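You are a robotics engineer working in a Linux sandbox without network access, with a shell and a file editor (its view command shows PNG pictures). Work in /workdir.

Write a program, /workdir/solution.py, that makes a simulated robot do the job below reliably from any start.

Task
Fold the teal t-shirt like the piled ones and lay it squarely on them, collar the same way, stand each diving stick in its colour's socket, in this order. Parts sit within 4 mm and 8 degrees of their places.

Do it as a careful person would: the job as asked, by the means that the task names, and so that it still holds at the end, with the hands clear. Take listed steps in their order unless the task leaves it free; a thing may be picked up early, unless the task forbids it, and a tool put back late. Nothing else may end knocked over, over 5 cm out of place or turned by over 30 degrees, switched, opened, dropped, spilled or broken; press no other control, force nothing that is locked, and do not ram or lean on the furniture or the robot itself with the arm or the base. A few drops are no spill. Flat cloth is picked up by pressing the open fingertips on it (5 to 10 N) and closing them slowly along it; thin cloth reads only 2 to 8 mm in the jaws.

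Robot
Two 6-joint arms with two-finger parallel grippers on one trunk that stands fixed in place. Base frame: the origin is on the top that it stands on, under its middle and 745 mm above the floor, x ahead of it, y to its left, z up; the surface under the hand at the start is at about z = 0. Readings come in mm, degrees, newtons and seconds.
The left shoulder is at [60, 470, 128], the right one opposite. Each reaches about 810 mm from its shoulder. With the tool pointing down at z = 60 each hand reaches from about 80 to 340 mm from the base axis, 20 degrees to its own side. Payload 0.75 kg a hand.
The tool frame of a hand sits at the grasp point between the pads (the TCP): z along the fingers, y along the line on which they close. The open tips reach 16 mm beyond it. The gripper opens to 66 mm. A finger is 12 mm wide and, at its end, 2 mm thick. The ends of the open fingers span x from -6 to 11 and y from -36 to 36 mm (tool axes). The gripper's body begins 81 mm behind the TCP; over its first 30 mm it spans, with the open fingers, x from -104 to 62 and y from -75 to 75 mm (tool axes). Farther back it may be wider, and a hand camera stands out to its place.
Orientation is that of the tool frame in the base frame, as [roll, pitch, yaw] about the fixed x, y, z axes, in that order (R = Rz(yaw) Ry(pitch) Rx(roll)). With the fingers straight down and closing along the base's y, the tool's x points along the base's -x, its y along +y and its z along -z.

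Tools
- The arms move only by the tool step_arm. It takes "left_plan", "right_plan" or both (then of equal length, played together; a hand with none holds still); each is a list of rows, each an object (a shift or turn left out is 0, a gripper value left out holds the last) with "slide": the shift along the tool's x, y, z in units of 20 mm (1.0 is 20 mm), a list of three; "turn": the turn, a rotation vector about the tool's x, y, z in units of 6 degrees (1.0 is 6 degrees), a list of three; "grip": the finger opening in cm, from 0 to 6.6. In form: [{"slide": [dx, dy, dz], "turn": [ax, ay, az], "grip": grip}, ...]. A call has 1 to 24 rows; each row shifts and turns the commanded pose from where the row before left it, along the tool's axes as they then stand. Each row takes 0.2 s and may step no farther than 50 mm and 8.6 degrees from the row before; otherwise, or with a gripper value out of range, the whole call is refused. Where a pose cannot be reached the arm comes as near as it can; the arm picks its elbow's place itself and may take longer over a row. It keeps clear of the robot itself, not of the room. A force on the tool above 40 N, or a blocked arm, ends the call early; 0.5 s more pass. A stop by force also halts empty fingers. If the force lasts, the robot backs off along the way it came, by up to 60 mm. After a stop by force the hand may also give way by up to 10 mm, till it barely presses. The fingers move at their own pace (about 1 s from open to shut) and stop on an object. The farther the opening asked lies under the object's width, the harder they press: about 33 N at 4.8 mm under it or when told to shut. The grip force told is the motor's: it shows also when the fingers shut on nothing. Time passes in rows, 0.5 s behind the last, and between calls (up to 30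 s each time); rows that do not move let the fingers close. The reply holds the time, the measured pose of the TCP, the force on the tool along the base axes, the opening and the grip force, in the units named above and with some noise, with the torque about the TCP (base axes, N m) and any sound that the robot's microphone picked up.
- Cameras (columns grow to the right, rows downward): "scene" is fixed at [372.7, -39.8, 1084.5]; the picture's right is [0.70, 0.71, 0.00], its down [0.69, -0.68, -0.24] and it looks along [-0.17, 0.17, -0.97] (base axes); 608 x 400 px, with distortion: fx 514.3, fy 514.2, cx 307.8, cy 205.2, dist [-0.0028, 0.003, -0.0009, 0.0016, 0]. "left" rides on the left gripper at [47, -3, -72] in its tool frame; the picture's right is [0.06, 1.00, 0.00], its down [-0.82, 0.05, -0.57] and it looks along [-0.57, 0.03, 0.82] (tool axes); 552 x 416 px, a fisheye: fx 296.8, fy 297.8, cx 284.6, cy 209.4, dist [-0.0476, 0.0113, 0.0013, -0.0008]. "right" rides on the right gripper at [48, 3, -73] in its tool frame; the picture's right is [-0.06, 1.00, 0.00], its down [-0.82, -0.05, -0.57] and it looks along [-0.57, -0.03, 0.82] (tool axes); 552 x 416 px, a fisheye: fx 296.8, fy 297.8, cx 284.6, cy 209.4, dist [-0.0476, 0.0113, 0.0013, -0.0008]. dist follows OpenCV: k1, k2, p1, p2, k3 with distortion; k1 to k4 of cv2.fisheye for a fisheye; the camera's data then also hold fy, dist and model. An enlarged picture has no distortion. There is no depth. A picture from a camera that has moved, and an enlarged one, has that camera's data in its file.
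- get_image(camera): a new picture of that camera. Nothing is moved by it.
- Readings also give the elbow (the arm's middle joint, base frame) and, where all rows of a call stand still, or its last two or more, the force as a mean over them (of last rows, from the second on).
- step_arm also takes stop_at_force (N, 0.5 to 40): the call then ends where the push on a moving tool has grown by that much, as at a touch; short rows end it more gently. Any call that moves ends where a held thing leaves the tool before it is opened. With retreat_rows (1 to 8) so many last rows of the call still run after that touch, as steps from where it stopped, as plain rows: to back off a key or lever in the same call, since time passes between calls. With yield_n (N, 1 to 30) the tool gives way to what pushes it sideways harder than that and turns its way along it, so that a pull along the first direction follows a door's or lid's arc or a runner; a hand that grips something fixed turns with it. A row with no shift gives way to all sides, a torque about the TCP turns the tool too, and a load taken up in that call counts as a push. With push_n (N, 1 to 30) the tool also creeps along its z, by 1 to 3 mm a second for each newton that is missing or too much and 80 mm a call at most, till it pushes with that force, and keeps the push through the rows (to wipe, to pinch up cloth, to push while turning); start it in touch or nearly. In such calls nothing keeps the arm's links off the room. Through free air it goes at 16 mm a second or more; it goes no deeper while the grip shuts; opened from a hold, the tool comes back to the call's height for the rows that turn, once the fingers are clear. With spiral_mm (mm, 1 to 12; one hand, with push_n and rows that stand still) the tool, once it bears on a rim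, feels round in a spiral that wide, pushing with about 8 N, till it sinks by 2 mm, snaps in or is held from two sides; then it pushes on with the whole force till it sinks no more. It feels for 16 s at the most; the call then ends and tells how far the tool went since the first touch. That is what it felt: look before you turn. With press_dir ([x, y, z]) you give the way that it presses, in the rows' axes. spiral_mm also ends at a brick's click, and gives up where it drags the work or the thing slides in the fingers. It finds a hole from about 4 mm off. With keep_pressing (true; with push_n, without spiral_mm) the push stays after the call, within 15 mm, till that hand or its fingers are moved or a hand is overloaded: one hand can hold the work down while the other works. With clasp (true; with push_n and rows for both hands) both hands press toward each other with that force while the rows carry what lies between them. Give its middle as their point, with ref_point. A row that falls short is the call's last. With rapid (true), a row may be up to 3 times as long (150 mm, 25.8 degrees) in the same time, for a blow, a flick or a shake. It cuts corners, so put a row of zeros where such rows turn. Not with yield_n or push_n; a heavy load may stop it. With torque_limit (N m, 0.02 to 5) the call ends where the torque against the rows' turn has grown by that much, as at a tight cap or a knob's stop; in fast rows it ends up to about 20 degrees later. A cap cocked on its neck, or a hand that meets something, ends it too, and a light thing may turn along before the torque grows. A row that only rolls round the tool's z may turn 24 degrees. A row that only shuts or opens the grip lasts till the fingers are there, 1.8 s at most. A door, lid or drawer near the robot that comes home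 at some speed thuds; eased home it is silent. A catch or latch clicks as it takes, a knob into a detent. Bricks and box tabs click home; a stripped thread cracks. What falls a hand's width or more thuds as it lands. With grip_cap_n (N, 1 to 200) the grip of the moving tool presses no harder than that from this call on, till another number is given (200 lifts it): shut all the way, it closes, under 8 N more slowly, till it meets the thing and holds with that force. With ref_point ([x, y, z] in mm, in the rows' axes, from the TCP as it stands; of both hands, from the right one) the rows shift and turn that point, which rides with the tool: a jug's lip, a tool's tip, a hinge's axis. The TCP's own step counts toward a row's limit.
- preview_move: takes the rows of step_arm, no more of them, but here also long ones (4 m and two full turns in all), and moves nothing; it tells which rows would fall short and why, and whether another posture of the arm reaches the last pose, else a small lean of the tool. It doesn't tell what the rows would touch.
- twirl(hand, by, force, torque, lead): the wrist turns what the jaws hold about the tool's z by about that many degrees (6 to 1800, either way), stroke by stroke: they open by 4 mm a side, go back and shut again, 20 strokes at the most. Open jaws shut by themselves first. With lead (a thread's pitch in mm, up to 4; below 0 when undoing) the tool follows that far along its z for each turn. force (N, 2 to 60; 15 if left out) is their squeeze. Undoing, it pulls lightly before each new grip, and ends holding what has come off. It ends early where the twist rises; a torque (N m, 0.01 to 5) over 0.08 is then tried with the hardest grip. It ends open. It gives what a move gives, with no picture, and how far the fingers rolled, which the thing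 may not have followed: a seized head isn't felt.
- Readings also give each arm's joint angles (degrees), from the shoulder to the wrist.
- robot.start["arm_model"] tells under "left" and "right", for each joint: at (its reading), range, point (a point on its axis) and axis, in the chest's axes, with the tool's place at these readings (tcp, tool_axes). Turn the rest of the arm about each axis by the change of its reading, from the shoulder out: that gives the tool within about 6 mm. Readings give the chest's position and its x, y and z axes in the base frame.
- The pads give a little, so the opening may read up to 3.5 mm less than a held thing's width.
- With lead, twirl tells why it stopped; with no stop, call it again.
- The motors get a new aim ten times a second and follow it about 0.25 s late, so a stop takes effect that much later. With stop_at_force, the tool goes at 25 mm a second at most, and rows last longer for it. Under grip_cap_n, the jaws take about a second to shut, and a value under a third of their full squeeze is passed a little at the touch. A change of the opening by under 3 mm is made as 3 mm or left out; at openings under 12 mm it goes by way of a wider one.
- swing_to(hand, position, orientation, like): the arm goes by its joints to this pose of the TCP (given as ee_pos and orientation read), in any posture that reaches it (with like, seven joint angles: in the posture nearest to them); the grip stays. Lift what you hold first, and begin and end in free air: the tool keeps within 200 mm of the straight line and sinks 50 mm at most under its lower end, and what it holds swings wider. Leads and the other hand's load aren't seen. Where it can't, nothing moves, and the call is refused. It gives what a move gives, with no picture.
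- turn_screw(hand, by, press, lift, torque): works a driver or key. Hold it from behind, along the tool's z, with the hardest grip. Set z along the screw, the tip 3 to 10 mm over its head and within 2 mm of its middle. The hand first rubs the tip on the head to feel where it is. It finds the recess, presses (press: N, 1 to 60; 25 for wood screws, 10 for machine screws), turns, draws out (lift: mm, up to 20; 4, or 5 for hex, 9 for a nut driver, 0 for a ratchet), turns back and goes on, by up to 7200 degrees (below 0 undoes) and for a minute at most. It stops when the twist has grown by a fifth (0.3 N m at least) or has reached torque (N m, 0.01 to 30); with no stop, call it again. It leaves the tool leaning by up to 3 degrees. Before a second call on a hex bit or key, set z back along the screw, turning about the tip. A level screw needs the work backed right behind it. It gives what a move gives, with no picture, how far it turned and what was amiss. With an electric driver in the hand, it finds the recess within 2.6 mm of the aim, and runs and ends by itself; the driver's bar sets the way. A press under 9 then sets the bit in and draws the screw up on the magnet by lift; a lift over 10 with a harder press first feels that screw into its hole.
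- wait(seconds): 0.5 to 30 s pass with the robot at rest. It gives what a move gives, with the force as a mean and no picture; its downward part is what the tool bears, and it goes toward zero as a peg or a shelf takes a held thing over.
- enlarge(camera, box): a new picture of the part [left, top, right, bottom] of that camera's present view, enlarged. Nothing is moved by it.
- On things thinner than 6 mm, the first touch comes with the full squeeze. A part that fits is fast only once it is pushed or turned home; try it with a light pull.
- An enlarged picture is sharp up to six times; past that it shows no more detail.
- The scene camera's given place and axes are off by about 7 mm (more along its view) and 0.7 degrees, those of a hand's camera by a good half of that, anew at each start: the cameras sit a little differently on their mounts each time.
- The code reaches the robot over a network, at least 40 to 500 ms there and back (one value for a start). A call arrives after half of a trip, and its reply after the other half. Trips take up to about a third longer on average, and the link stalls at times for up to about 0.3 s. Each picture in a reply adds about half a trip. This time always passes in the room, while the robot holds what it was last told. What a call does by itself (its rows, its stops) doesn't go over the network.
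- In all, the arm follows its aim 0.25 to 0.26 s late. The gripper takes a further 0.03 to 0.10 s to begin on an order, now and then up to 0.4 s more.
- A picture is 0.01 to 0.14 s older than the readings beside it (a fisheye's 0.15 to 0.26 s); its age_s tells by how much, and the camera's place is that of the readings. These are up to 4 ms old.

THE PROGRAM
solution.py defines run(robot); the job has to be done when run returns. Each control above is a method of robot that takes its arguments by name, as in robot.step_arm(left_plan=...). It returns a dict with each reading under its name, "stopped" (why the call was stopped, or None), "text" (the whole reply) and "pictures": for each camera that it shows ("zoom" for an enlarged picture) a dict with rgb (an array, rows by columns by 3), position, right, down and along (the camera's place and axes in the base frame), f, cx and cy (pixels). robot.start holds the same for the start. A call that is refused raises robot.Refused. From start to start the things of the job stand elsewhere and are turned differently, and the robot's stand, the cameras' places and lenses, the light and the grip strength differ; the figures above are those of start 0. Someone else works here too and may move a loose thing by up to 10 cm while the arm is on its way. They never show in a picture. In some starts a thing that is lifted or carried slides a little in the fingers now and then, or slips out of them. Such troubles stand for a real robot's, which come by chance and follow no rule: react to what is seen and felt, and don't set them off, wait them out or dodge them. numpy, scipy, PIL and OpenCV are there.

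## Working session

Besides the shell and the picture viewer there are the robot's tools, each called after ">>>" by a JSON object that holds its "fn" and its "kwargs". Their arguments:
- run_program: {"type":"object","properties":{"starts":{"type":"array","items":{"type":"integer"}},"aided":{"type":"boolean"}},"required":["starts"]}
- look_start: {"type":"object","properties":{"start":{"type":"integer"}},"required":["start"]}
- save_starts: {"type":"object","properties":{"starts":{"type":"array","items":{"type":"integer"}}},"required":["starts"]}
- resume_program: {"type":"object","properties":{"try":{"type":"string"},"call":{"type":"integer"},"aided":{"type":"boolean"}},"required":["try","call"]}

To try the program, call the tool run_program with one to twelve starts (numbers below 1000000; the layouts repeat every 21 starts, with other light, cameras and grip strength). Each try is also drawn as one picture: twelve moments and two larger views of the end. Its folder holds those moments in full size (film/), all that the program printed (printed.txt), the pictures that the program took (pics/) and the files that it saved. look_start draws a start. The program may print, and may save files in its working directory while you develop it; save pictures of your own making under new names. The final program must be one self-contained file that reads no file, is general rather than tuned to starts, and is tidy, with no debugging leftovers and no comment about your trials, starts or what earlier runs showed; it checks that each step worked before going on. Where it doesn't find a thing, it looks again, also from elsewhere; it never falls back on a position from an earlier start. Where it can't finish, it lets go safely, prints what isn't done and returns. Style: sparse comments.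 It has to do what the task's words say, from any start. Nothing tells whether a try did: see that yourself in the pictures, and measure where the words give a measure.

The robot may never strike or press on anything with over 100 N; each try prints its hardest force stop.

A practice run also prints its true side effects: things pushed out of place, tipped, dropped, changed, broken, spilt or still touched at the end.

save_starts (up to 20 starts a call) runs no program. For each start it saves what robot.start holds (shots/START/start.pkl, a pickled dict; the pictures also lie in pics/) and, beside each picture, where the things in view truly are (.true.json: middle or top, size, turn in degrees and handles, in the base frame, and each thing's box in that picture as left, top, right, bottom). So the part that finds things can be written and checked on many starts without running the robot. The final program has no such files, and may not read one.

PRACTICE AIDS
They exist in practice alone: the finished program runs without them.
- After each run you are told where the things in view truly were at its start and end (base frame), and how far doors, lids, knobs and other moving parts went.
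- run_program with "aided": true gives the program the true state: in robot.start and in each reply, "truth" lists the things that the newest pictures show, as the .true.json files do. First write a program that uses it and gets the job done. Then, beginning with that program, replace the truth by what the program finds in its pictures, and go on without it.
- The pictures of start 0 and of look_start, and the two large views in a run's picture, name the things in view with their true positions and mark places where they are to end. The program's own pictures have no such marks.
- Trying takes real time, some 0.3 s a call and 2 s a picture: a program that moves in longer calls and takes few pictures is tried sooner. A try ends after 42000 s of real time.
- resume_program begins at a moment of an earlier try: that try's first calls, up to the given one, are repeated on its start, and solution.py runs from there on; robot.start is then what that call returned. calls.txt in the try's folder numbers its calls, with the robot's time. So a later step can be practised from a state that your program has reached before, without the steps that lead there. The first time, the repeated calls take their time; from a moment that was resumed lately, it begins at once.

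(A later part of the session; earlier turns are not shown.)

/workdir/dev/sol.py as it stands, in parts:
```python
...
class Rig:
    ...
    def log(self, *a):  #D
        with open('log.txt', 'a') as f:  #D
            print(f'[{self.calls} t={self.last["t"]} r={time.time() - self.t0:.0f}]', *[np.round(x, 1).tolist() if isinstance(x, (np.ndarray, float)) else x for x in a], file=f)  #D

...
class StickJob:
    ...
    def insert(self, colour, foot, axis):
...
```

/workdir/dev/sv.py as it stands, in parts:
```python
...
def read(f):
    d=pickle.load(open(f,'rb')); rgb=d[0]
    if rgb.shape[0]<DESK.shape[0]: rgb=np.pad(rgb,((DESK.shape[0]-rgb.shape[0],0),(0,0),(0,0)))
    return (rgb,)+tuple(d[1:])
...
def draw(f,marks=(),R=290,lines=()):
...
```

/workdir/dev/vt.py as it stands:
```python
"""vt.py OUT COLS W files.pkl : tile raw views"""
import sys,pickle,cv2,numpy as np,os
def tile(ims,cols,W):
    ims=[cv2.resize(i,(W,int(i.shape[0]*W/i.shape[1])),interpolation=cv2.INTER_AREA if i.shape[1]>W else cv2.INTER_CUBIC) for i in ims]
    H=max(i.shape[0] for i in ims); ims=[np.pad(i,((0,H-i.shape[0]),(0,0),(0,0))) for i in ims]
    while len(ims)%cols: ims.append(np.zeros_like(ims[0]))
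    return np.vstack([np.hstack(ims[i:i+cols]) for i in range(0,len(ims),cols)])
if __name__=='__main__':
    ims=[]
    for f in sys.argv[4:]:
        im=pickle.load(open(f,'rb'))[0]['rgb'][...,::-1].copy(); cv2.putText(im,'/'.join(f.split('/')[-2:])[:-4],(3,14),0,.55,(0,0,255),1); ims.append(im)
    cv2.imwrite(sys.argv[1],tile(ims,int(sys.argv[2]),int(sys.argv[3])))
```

View /tmp/a.png

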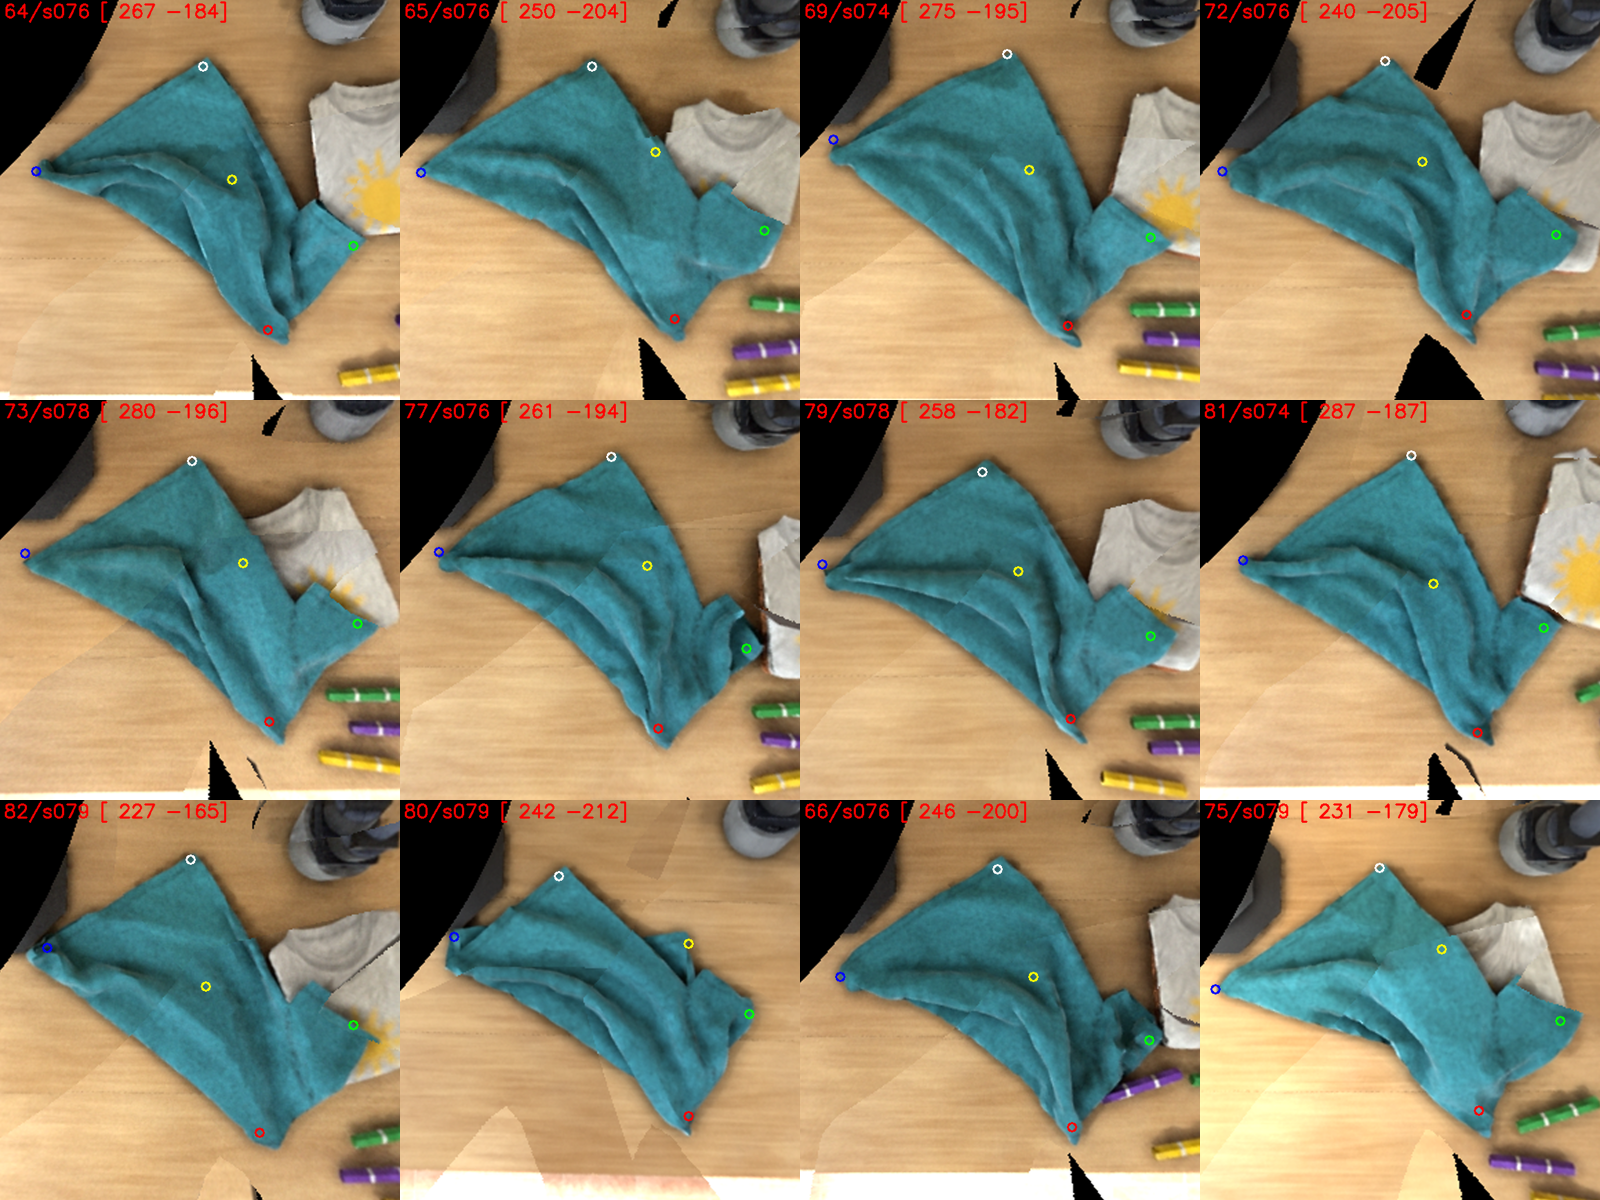

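View /tmp/b.png

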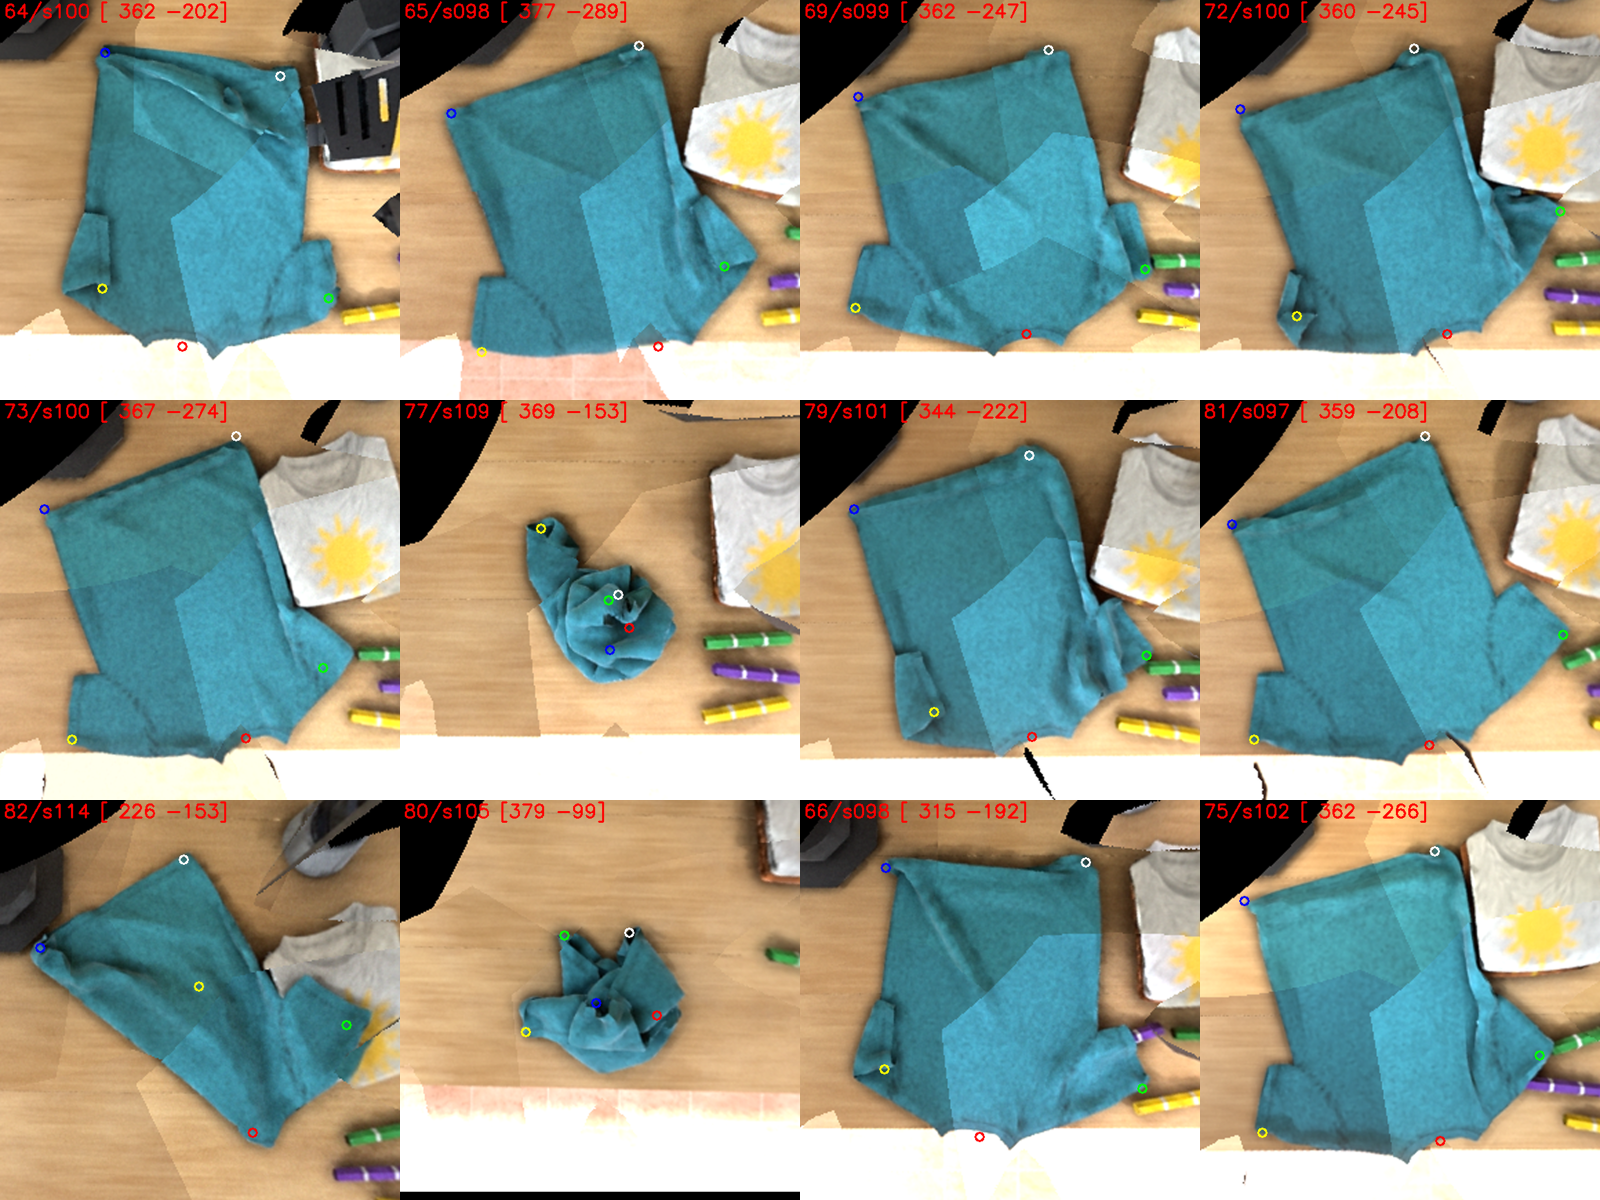

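```bash
cd /workdir; cat > dev/seq.py <<'E'
"""seq.py OUT RUN W N from_tag starts.. : per start one row with the N shirt surveys from the one just before the first from_tag on"""
import sys,re; sys.path.insert(0,'/workdir/dev')
from sv import *
out,run,W,N,tag=sys.argv[1:6]; ims=[]; R=int(os.environ.get('R',290))
for k in sys.argv[6:]:
    d=f'/workdir/runs/{run}_start{k}'; L=open(d+'/log.txt').read().split('\n'); fs=[]; on=False
    for i,l in enumerate(L):
        if '] survey' in l and '] pile' not in L[i+1]:
            f=f'{d}/s{int(l[1:].split()[0]):03d}.pkl'; fs=fs+[f] if on else [f]
        if re.search(tag,l): on=True
    fs=fs[:int(N)] if on else []
    ims+=[draw(f,R=R) for f in fs]+[np.zeros((2*R,2*R,3),np.uint8)]*(int(N)-len(fs))
cv2.imwrite(out,tile(ims,int(N),int(W)))
E
R=260 python dev/seq.py /tmp/a.png 013 300 6 "\] FOLD" 65 69 72 73 ; R=260 python dev/seq.py /tmp/b.png 013 300 6 "\] FOLD" 79 81 66 75
```

```text
(no output)
```

View /tmp/a.png

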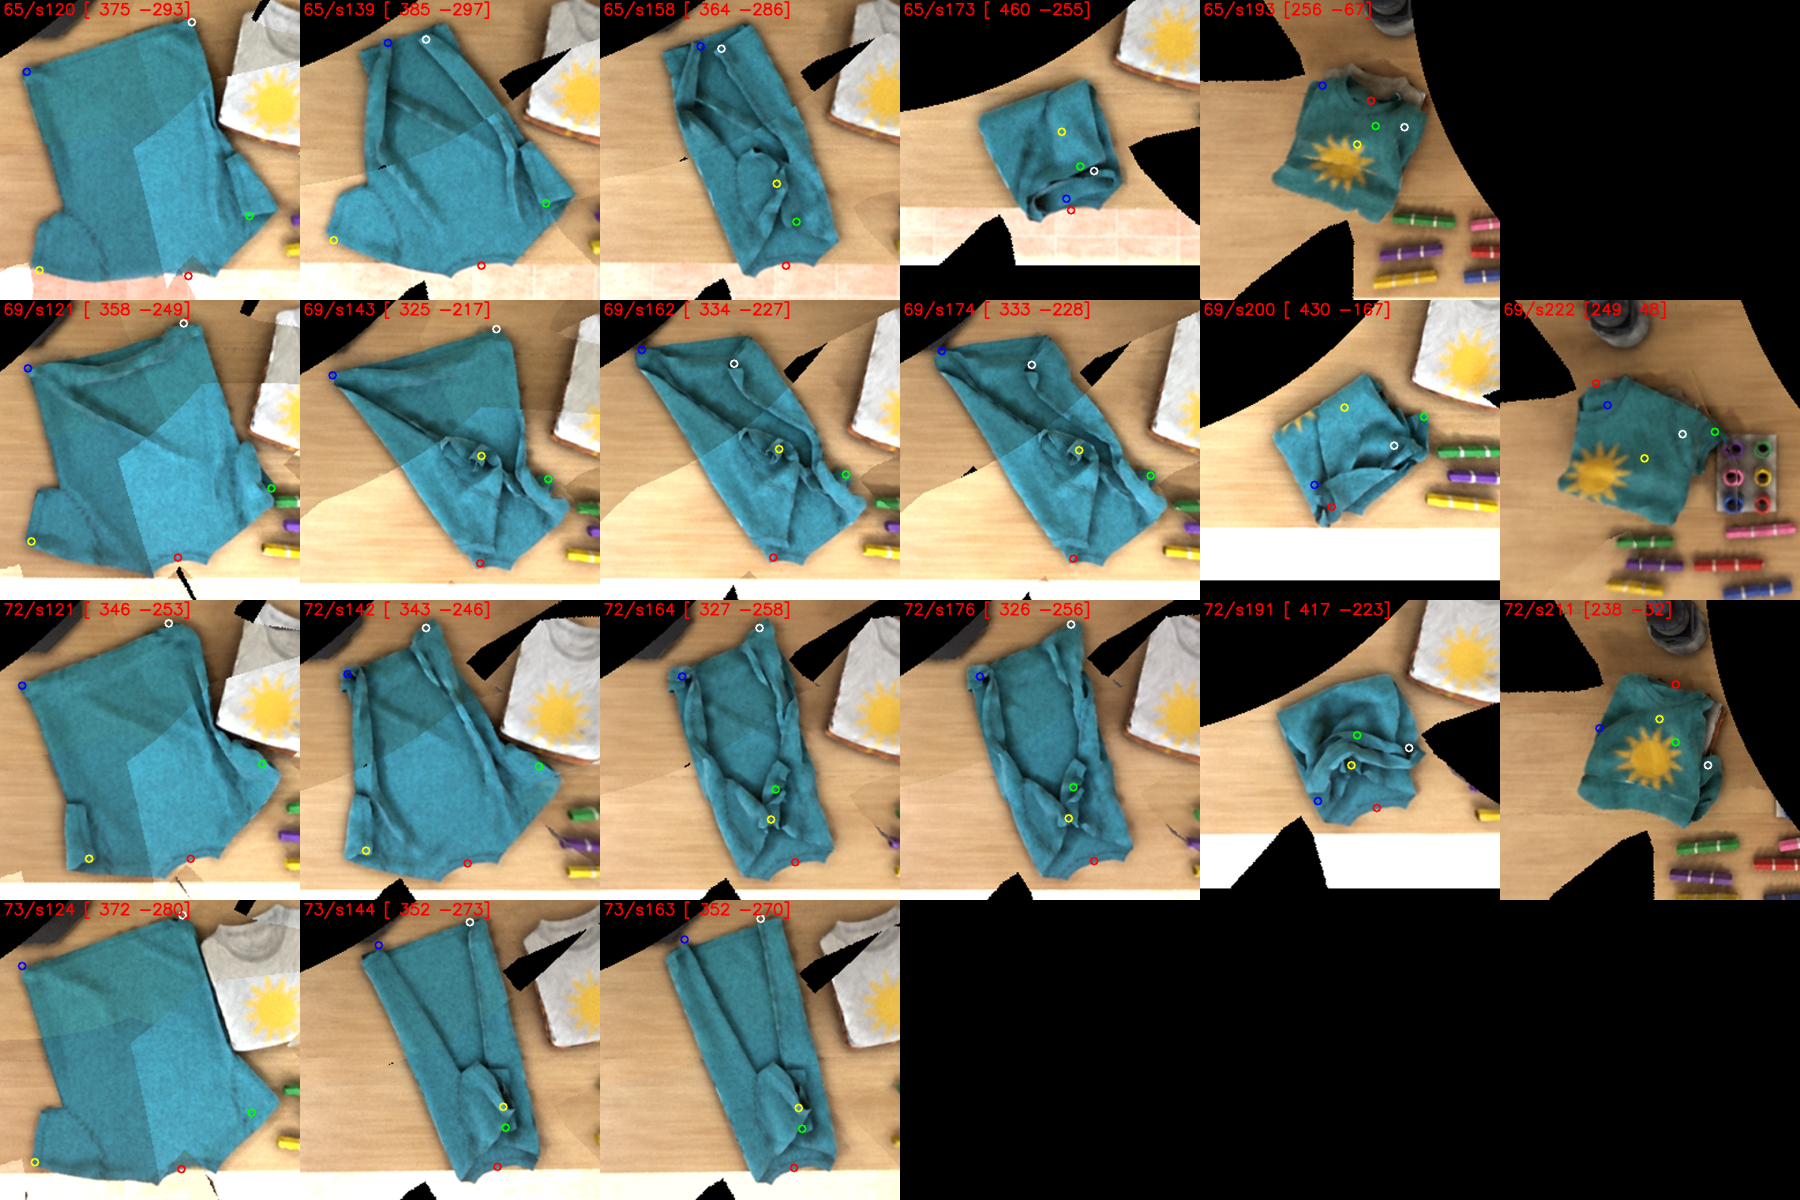

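View /tmp/b.png

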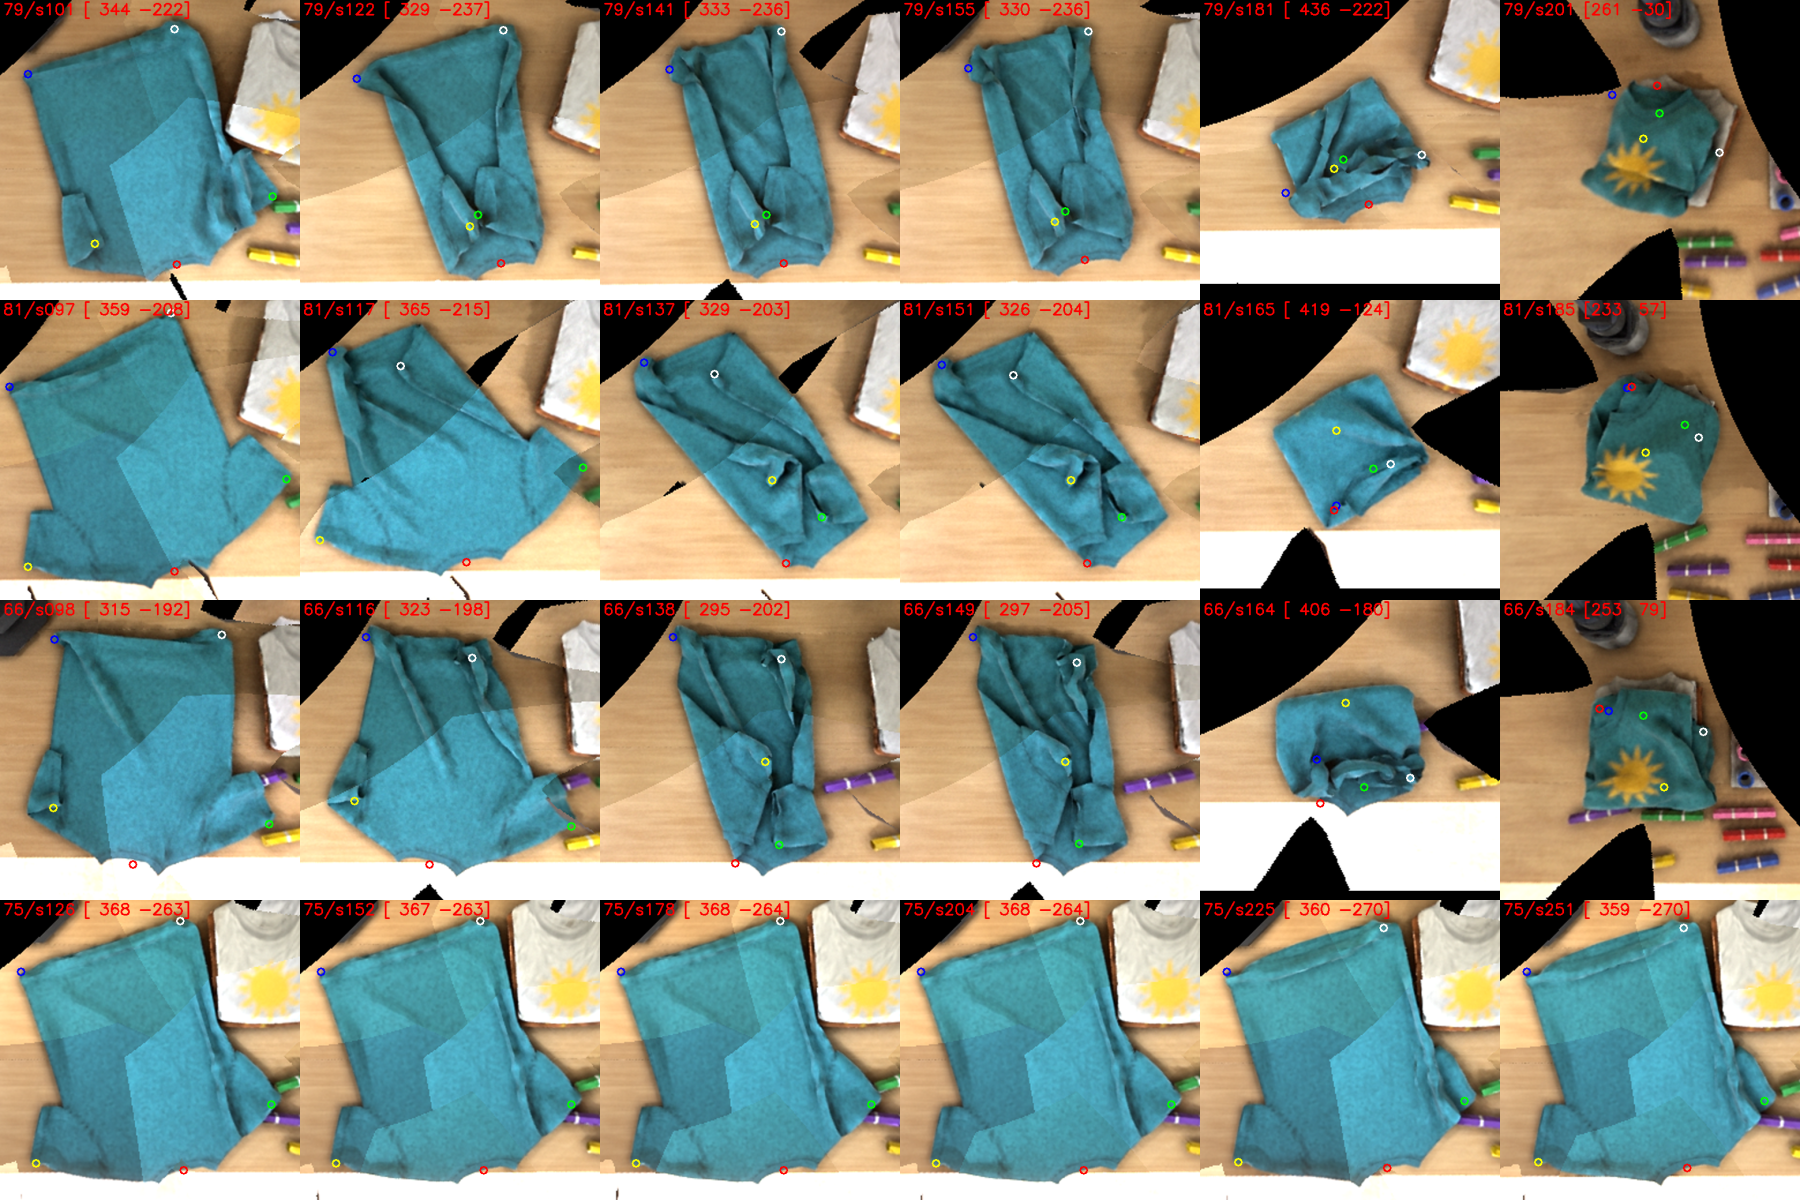

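View /workdir/runs/013_start65/film.png

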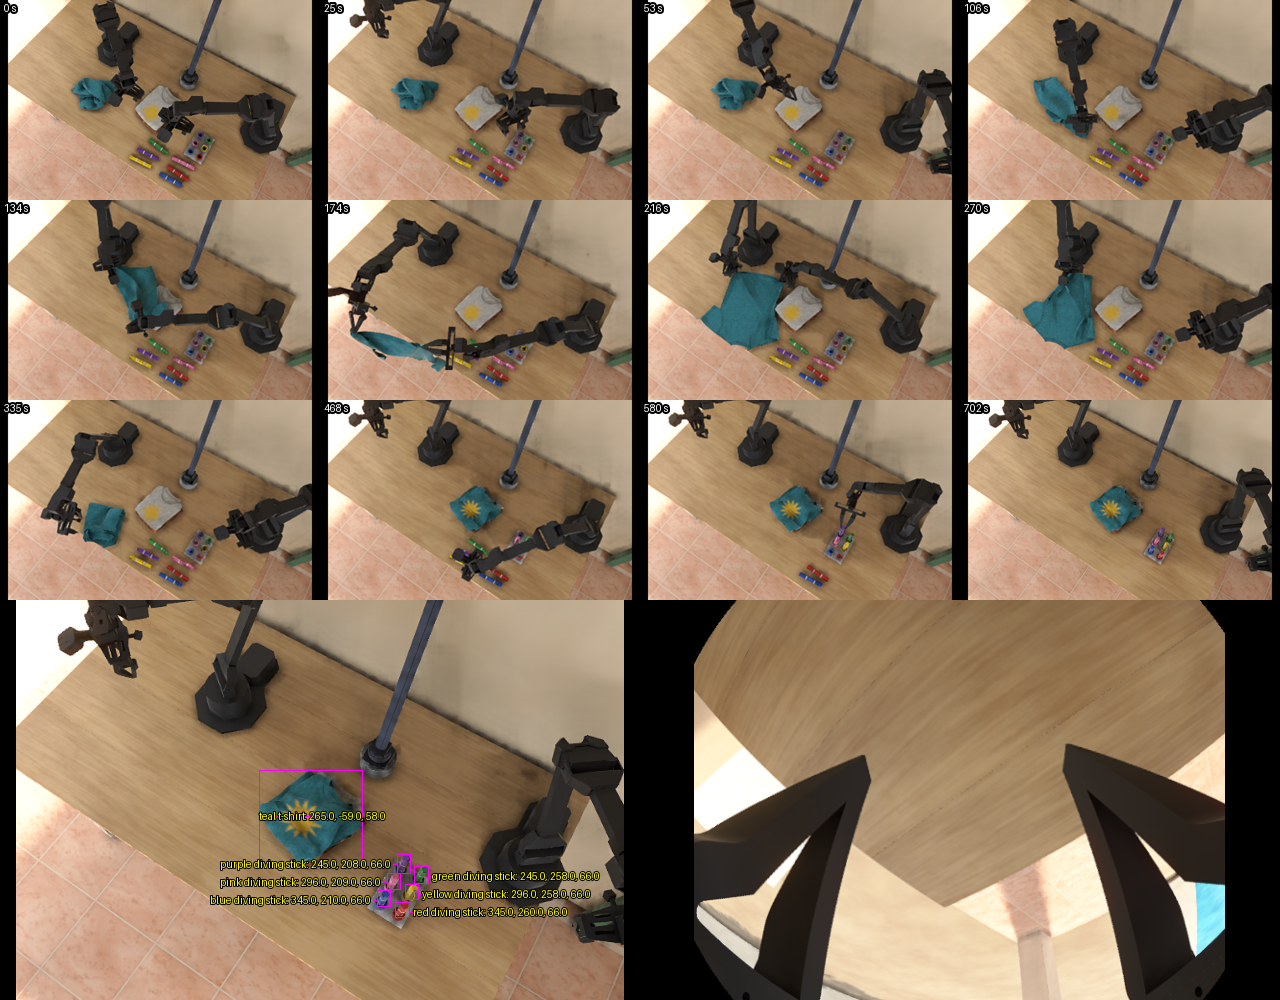

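```bash
cd /workdir; for k in 64 65 69 72 73 77 79 81 82 80 66 75; do echo "== $k"; grep -E "\] (collar|  body|  follow|hem) " runs/013_start$k/log.txt | sed 's/np.float64//g; s/array//g; s/\(\.[0-9]\)[0-9]*/\1/g' | cut -c1-150 | head -9 | grep -v "\] hem None"; done 2>&1 | head -90
```

```text
== 64
[76 t=149.1 r=1611] hem [[65.0, -189.0], [230.0, -434.0]] true [[75.0, -194.0], [228.0, -436.0]] depths [8.0, -2.0]
[76 t=149.1 r=1611] collar None 2.4 square 34.1 area 81688.0
[100 t=195.4 r=2333] hem [[168.0, -67.0], [137.0, -338.0]] true [[181.0, -86.0], [146.0, -340.0]] depths [14.0, 6.0]
[100 t=195.4 r=2333] collar (([ 575.1, -145.0]), 17.8, (426.4), (7.7)) 1.7 square -6.4 area 133792.0
[100 t=195.4 r=2333]   body [175.3, -235.8] 12.8 reach 33.4
[133 t=241.9 r=2458] hem [[170.0, -66.0], [136.0, -339.0]] true [[181.0, -86.0], [146.0, -340.0]] depths [14.0, 6.0]
[133 t=241.9 r=2458] collar (([ 575.8, -146.6]), 18.0, (426.0), (7.4)) 1.8 square -7.1 area 133792.0
[133 t=241.9 r=2458]   body [176.0, -237.2] 12.8 reach 31.7
[164 t=286.5 r=2577] hem [[168.0, -67.0], [136.0, -339.0]] true [[181.0, -86.0], [146.0, -340.0]] depths [14.0, 6.0]
== 65
[76 t=148.1 r=1592] hem [[54.0, -233.0], [212.0, -481.0]] true [[62.0, -232.0], [217.0, -479.0]] depths [10.0, -2.0]
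[76 t=148.1 r=1592] collar (([425.6, -80.9]), 57.9, (402.3), (43.3)) 2.0 square 32.5 area 88148.0
[98 t=198.3 r=2268] hem [[130.0, -227.0], [230.0, -495.0]] true [[133.0, -215.0], [230.0, -487.0]] depths [-2.0, 6.0]
[98 t=198.3 r=2268] collar (([ 565.5, -182.7]), 3.6, (424.8), (24.7)) 1.3 square 20.4 area 134328.0
[98 t=198.3 r=2268]   body [168.2, -283.5] 14.2 reach 33.4
[120 t=248.3 r=2894] hem [[128.0, -207.0], [218.0, -491.0]] true [[131.0, -200.0], [218.0, -486.0]] depths [-3.0, 4.0]
[120 t=248.3 r=2894] collar (([ 570.3, -195.7]), -1.4, (425.8), (21.1)) 2.1 square 17.6 area 136008.0
[120 t=248.3 r=2894]   body [166.4, -266.0] 9.9 reach 22.2
[139 t=276.8 r=3274]   follow [392.2, -2.4] -14.5 2.0
== 69
[74 t=130.6 r=1480] hem [[68.0, -188.0], [216.0, -452.0]] true [[68.0, -195.0], [191.0, -447.0]] depths [-2.0, -9.0]
[74 t=130.6 r=1480] collar None 2.4 square 29.2 area 90620.0
[99 t=178.0 r=2102] hem [[136.0, -139.0], [209.0, -440.0]] true [[131.0, -164.0], [200.0, -440.0]] depths [-2.0, -7.0]
[99 t=178.0 r=2102] collar (([ 534.1, -115.2 ]), 40.5, (401.5), (25.7)) 1.8 square 13.6 area 133532.0
[99 t=178.0 r=2102]   body [190.8, -339.4] 33.1 reach -1.5
[121 t=217.4 r=2598] hem [[133.0, -145.0], [209.0, -442.0]] true [[129.0, -173.0], [206.0, -442.0]] depths [-4.0, -2.0]
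[121 t=217.4 r=2598] collar (([ 518.7, -102.9]), 41.4, (396.6), (28.7)) 1.9 square 14.2 area 129732.0
[121 t=217.4 r=2598]   body [183.3, -338.6] 35.1 reach -0.1
[143 t=253.2 r=3061]   follow [409.7, 0.4] 7.4 2.1
== 72
[76 t=128.1 r=1725] hem [[40.0, -229.0], [200.0, -469.0]] true [[41.0, -238.0], [200.0, -474.0]] depths [-3.0, -4.0]
[76 t=128.1 r=1725] collar None 2.4 square 33.7 area 88696.0
[100 t=172.4 r=2581] hem [[133.0, -179.0], [226.0, -461.0]] true [[129.0, -212.0], [217.0, -463.0]] depths [-3.0, -8.0]
[100 t=172.4 r=2581] collar (([ 573.2, -255.2]), -2.1, (398.9), (9.3)) 2.2 square 18.2 area 127856.0
[100 t=172.4 r=2581]   body [164.1, -281.2] 3.6 reach -44.2
[121 t=211.1 r=3153] collar (([ 533.9 , -175.2]), 19.8, (394.7), (23.3)) 1.8 square 20.9 area 122584.0
[121 t=211.1 r=3153]   body [152.6, -326.0] 21.6 reach 12.4
[142 t=236.5 r=3623]   follow [402.8, -4.9] -5.9 1.9
== 73
[78 t=154.4 r=1746] hem [[82.0, -215.0], [230.0, -463.0]] true [[85.0, -222.0], [218.0, -463.0]] depths [2.0, -10.0]
[78 t=154.4 r=1746] collar (([459.1, -71.6]), 60.2, (404.1), (41.3)) 2.3 square 30.8 area 84824.0
[100 t=205.6 r=2472] hem [[115.0, -202.0], [222.0, -476.0]] true [[109.0, -202.0], [214.0, -480.0]] depths [-6.0, -7.0]
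[100 t=205.6 r=2472] collar (([ 576.4, -266.9]), -4.2, (414.6), (10.0)) 1.6 square 21.4 area 134404.0
[100 t=205.6 r=2472]   body [166.9, -287.7] 2.9 reach -50.1
[124 t=259.0 r=3190] hem [[128.0, -196.0], [215.0, -477.0]] true [[120.0, -202.0], [209.0, -481.0]] depths [-6.0, -7.0]
[124 t=259.0 r=3190] collar (([ 535.3, -114.6]), 46.7, (426.1), (31.3)) 1.8 square 17.2 area 137588.0
[124 t=259.0 r=3190]   body [217.0, -373.0] 39.1 reach -65.9
[144 t=293.9 r=3714]   follow None None 2.4
== 77
[76 t=130.3 r=1417] hem [[59.0, -189.0], [221.0, -444.0]] true [[62.0, -195.0], [199.0, -446.0]] depths [2.0, -7.0]
[76 t=130.3 r=1417] collar (([432.0, -64.9]), 45.0, (385.5), (40.7)) 1.8 square 32.5 area 86828.0
[170 t=297.2 r=4486] hem [[47.0, -169.0], [194.0, -443.0]] true [[179.0, -431.0], [159.0, -144.0]] depths [-10.0, 48.0]
== 79
[78 t=141.3 r=1450] hem [[58.0, -214.0], [234.0, -446.0]] true [[74.0, -221.0], [207.0, -452.0]] depths [11.0, -13.0]
[78 t=141.3 r=1450] collar None 2.4 square 37.2 area 88184.0
[101 t=185.2 r=2123] collar (([ 545.2, -166.4]), 14.9, (405.2), (18.7)) 0.9 square 18.8 area 125480.0
[101 t=185.2 r=2123]   body [152.8, -285.1] 16.8 reach 25.6
[122 t=216.7 r=2565]   follow [409.2, -3.0] -1.1 0.9
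[141 t=253.6 r=3069]   follow [402.5, -12.6] -3.8 1.6
[155 t=278.1 r=3299]   follow [406.3, 4.3] -1.6 1.6
[181 t=327.2 r=4170]   follow [402.6, -1.0] 2.8 1.6
== 81
[74 t=151.5 r=1631] hem [[82.0, -190.0], [238.0, -434.0]] true [[80.0, -189.0], [231.0, -432.0]] depths [-2.0, -2.0]
[74 t=151.5 r=1631] collar None 2.4 square 32.6 area 82484.0
[97 t=201.5 r=2441] hem [[104.0, -149.0], [226.0, -424.0]] true [[99.0, -147.0], [227.0, -428.0]] depths [-3.0, -2.0]
[97 t=201.5 r=2441] collar (([513.8, -56.0]), 44.0, (418.2), (33.4)) 1.5 square 24.0 area 142048.0
[97 t=201.5 r=2441]   body [194.1, -312.7] 38.8 reach 23.3
[117 t=232.2 r=2881]   follow [405.6, -2.7] 2.0 2.0
[137 t=265.9 r=3307]   follow [408.5, -3.1] 1.6 2.0
[151 t=286.4 r=3565]   follow [407.7, 6.5] 3.4 2.1
[165 t=317.6 r=4108]   follow [407.2, -9.3] -3.4 2.0
== 82
[79 t=146.2 r=1855] hem [[18.0, -189.0], [160.0, -428.0]] true [[24.0, -192.0], [152.0, -400.0]] depths [6.0, 12.0]
[79 t=146.2 r=1855] collar (([408.6, -37.2]), 47.6, (419.1), (40.2)) 2.0 square 30.7 area 95072.0
[114 t=201.9 r=3228] hem [[17.0, -188.0], [158.0, -412.0]] true [[24.0, -192.0], [152.0, -400.0]] depths [6.0, 10.0]
[114 t=201.9 r=3228] collar (([401.5, -33.0]), 47.7, (412.1), (40.3)) 1.9 square 32.3 area 97296.0
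[149 t=256.5 r=4597] hem [[16.0, -186.0], [158.0, -413.0]] true [[24.0, -192.0], [152.0, -400.0]] depths [7.0, 6.0]
[149 t=256.5 r=4597] collar (([401.9, -34.5]), 48.6, (411.7), (40.0)) 2.0 square 32.0 area 96800.0
== 80
[79 t=164.4 r=1791] hem [[257.0, -7.0], [64.0, -276.0]] true [[75.0, -284.0], [165.0, -437.0]] depths [7.0, 6.0]
[79 t=164.4 r=1791] collar (([415.3, -77.3]), 58.9, (412.5), (43.5)) 1.4 square 31.7 area 76076.0
[137 t=292.4 r=4138] hem [[196.0, -39.0], [67.0, -334.0]] true [[448.0, -71.0], [217.0, -60.0]] depths [6.0, 22.0]
[166 t=356.2 r=5084] hem [[202.0, -29.0], [79.0, -320.0]] true [[455.0, -71.0], [201.0, -28.0]] depths [7.0, -2.0]
== 66
[76 t=150.6 r=1495] hem [[47.0, -215.0], [237.0, -436.0]] true [[65.0, -220.0], [220.0, -449.0]] depths [14.0, -2.0]
[76 t=150.6 r=1495] collar (([417.1 , -77.9]), 52.5, (370.1), (41.9)) 1.9 square 40.6 area 84144.0
[98 t=197.6 r=2172] hem [[112.0, -68.0], [123.0, -356.0]] true [[120.0, -66.0], [127.0, -356.0]] depths [6.0, 2.0]
[98 t=197.6 r=2172] collar (([ 518.8, -137.1]), 21.5, (408.4), (10.5)) 1.8 square 2.1 area 127380.0
[98 t=197.6 r=2172]   body [124.8, -250.5] 16.0 reach 65.4
```

```bash
cd /workdir; c() { sed 's/np.float64//g; s/array//g; s/\(\.[0-9]\)[0-9]*/\1/g; s/ r=[0-9]*\]/]/' | cut -c1-${1:-170}; }; echo 77; awk -F'[[ ]' '$2>=77 && $2<=102' runs/013_start77/log.txt | c; echo 80; awk -F'[[ ]' '$2>=80 && $2<=98' runs/013_start80/log.txt | c; echo 64;  awk -F'[[ ]' '$2>=76 && $2<=124' runs/013_start64/log.txt | grep -v -E "TRUE|collar|\] hem" | c 190; sed -n 86,96p runs/013_start64/calls.txt | cut -c1-200
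```

```text
77
[78 t=134.2]   hover right edge off -9.9 shift [-6.0, 8.0]
[80 t=137.9]   hover left edge off -4.3 shift [0.0, -5.0]
[81 t=139.2]    want left [76.0, -197.0, 5.1] at [77.3, -199.5, 8.1]
[82 t=141.7] shut l:[82, -201, 8] F[2, -15, 10] w2.9 g32.9 
[82 t=141.7]    want right [208.0, -420.0, 3.6] at [209.0, -420.8, 29.8]
[83 t=142.5] shut r:[209, -421, 30] F[0, -1, 4] w32.0 g0.1 
[84 t=143.5] shut again r:[209, -420, 30] F[-1, 0, 4] w0.0 g25.9 
[87 t=147.6]    want right [207.0, -408.0, 3.6] at [212.2, -408.8, 33.6]
[88 t=148.4] shut r:[212, -409, 33] F[0, -1, 6] w46.4 g0.0 
[89 t=149.9] shut again r:[212, -409, 34] F[1, 2, -2] w0.0 g25.6 
[92 t=153.2]    want right [203.0, -392.0, 3.6] at [209.3, -400.9, 50.2]
[93 t=154.0] shut r:[209, -401, 50] F[1, -1, 6] w60.5 g0.2 
[94 t=155.0] shut again r:[209, -400, 50] F[6, 0, -2] w2.2 g0.1 
[96 t=161.5] carried l:[546, -51, 440] F[-1, 2, 3] w2.5 g31.6 r:[550, -315, 445] F[-14, -3, -16] w0.0 g26.0 
[97 t=162.9]    nudged right [524.7, -326.8, 501.5] [524.7, -326.8, 501.5] 8.0
[97 t=162.9]    nudged right [506.1, -335.3, 541.5] [506.1, -335.3, 541.5] 16.0
[99 t=168.5]    nudged left [382.8, -97.4, 505.8] [382.8, -97.4, 505.8] 24.0
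[102 t=174.3] UPSET the shirt slipped out of the fingers
80
[81 t=169.1]   hover right edge off 2.8 shift [-3.0, -0.4]
[83 t=173.8]   hover left edge off 4.0 shift [-2.0, -4.0]
[84 t=175.8]    want left [78.0, -281.0, 8.5] at [81.4, -284.9, 9.1]
[85 t=178.7] shut l:[80, -287, 7] F[0, -5, 10] w3.7 g7.1 
[85 t=178.7]    want right [168.0, -430.4, 7.2] at [168.7, -429.2, 9.4]
[86 t=181.5] shut r:[168, -430, 4] F[0, 0, 6] w0.7 g23.0 
[89 t=185.4]    want right [172.7, -424.7, 7.2] at [174.2, -424.4, 11.0]
[90 t=188.2] shut r:[176, -424, 4] F[-1, -2, 4] w1.9 g33.0 
[91 t=193.7] STOP l:[327, -40, 303] F[-7, 10, -8] w0.0 g25.7 r:[324, -286, 328] F[1, -1, 0] w1.9 g32.8 stopped in row 18 (left hand): the held thing left the tool; the co
[91 t=193.7] carried l:[327, -40, 303] F[-7, 10, -8] w0.0 g25.7 r:[324, -286, 328] F[1, -1, 0] w1.9 g32.8 stopped in row 18 (left hand): the held thing left the tool; the
[92 t=195.4]    nudged left [326.9, -17.3, 363.9] [326.9, -17.3, 363.9] 8.0
[92 t=195.4]    nudged left [327.2, -1.4, 403.9] [327.2, -1.4, 403.9] 12.0
[98 t=211.5] UPSET the shirt slipped out of the fingers
64
[76 t=149.1] survey right 3 area 81688 cut 0
[76 t=149.1] HEM [64.7, -189.4] [230.1, -434.0] 295.2 half 133.6
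[76 t=149.1]   plan left cost 46.9 n 23 dips [70, 70, 70, 70, 70, 62, 62, 56, 46, 35, 23, 15, 2, 15, 28, 41, 50, 62, 70, 80, 90, 90, 90]
[76 t=149.1]   plan right cost 16.6 n 23 dips [90, 90, 90, 90, 90, 90, 90, 90, 90, 70, 49, 46, 39, 46, 68, 80, 90, 90, 90, 90, 90, 90, 90]
[78 t=153.7]   hover right edge off -2.0 shift [-4.0, 6.0]
[80 t=157.8]   hover left edge off 2.0 shift [0.0, 0.0]
[81 t=159.6]    want left [82.0, -191.0, 5.1] at [84.8, -193.3, 12.9]
[82 t=162.2] shut l:[93, -188, 4] F[1, -23, 9] w3.7 g8.3 
[83 t=163.5] shut again l:[93, -187, 4] F[1, -23, 7] w3.7 g8.3 
[83 t=163.5]    want right [224.0, -404.0, 2.0] at [225.4, -400.2, 4.4]
[84 t=166.1] shut r:[234, -396, 4] F[-10, -4, 18] w5.4 g5.2 
[85 t=167.3] shut again r:[234, -396, 4] F[-5, -4, 8] w5.1 g4.9 
[87 t=174.2] carried l:[572, -55, 432] F[-11, 9, -13] w3.1 g7.1 r:[581, -307, 444] F[-13, -2, -12] w2.4 g32.7 
[88 t=179.1] carried l:[242, -70, 85] F[5, -17, 8] w3.1 g6.8 r:[169, -328, 23] F[7, 8, 0] w2.4 g33.3 
[88 t=179.1]    goal [153.0, -65.5, 22.0] [167.0, -332.4, 22.0]
[89 t=181.0] STOP l:[239, -71, 80] F[-6, 14, -8] w3.1 g6.8 stopped in row 3 (left hand): the arm was blocked; the commanded pose is now the measured one
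[90 t=182.4]    nudged left [241.6, -72.4, 150.4] [241.6, -72.4, 150.4] 8.0
[90 t=182.4]    nudged left [242.1, -73.5, 190.4] [242.1, -73.5, 190.4] 12.0
[100 t=195.4] survey right 4 area 133792 cut 0
[100 t=195.4]   body [175.3, -235.8] 12.8 reach 33.4
[100 t=195.4] HEM [167.9, -67.2] [137.3, -337.9] 272.4 half 127.0
[100 t=195.4]   plan left cost 55.9 n 22 dips [90, 90, 90, 80, 70, 62, 50, 38, 30, 20, 5, -9, 5, 20, 30, 44, 56, 62, 70, 80, 90, 90]
[100 t=195.4]   plan right cost 18.1 n 22 dips [90, 90, 90, 90, 90, 90, 90, 90, 70, 49, 46, 39, 46, 68, 80, 90, 90, 90, 90, 90, 90, 90]
[102 t=199.2]   hover right edge off 4.0 shift [-2.0, -1.0]
[104 t=201.3]   hover left edge off 2.0 shift [0.0, 0.0]
[105 t=202.9]    want left [179.0, -75.0, 2.0] at [237.8, -73.5, 99.9]
[106 t=204.1] shut l:[232, -74, 88] F[0, -2, -3] w32.0 g0.1 
[107 t=205.4] shut again l:[232, -75, 93] F[-1, 3, -4] w0.0 g25.7 
[107 t=205.4]    want right [148.0, -332.0, 2.0] at [147.9, -331.5, 64.5]
[108 t=208.0] shut r:[160, -338, 52] F[-6, -6, -1] w0.0 g25.8 
[111 t=211.8]    want left [188.0, -80.0, 2.0] at [230.6, -76.3, 99.9]
[112 t=212.8] shut l:[224, -78, 99] F[5, -16, 9] w45.6 g0.1 
[113 t=214.0] shut again l:[223, -77, 86] F[-5, 16, -13] w0.0 g25.3 
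[113 t=214.0]    want right [156.0, -328.0, 2.0] at [160.7, -329.8, 55.1]
[114 t=216.6] shut r:[156, -328, 46] F[1, 2, 2] w0.0 g23.7 
[117 t=220.7]    want left [196.0, -86.0, 2.0] at [223.4, -79.3, 88.6]
[118 t=221.8] shut l:[207, -85, 103] F[0, 0, 2] w59.5 g0.1 
[119 t=223.0] shut again l:[207, -83, 90] F[-4, 16, -13] w0.0 g20.2 
[119 t=223.0]    want right [164.0, -322.0, 2.0] at [160.6, -325.6, 48.2]
[120 t=225.8] shut r:[165, -321, 40] F[1, 2, 3] w0.0 g26.2 
[121 t=227.7]    nudged left [207.3, -85.2, 152.2] [207.3, -85.2, 152.2] 8.0
[123 t=229.7]    nudged left [206.9, -84.0, 170.5] [206.9, -84.0, 170.5] 8.0
[123 t=229.7]    nudged left [206.9, -83.9, 210.5] [206.9, -83.9, 210.5] 12.0
[124 t=230.7] UPSET the fingers did not take the cloth
86 173.0 s step_arm
87 174.2 s step_arm
88 179.1 s step_arm
89 181.0 s step_arm
90 182.4 s step_arm
91 183.8 s step_arm
92 185.4 s step_arm
93 187.6 s step_arm
94 188.0 s get_image
95 190.2 s step_arm
96 190.5 s get_image
```

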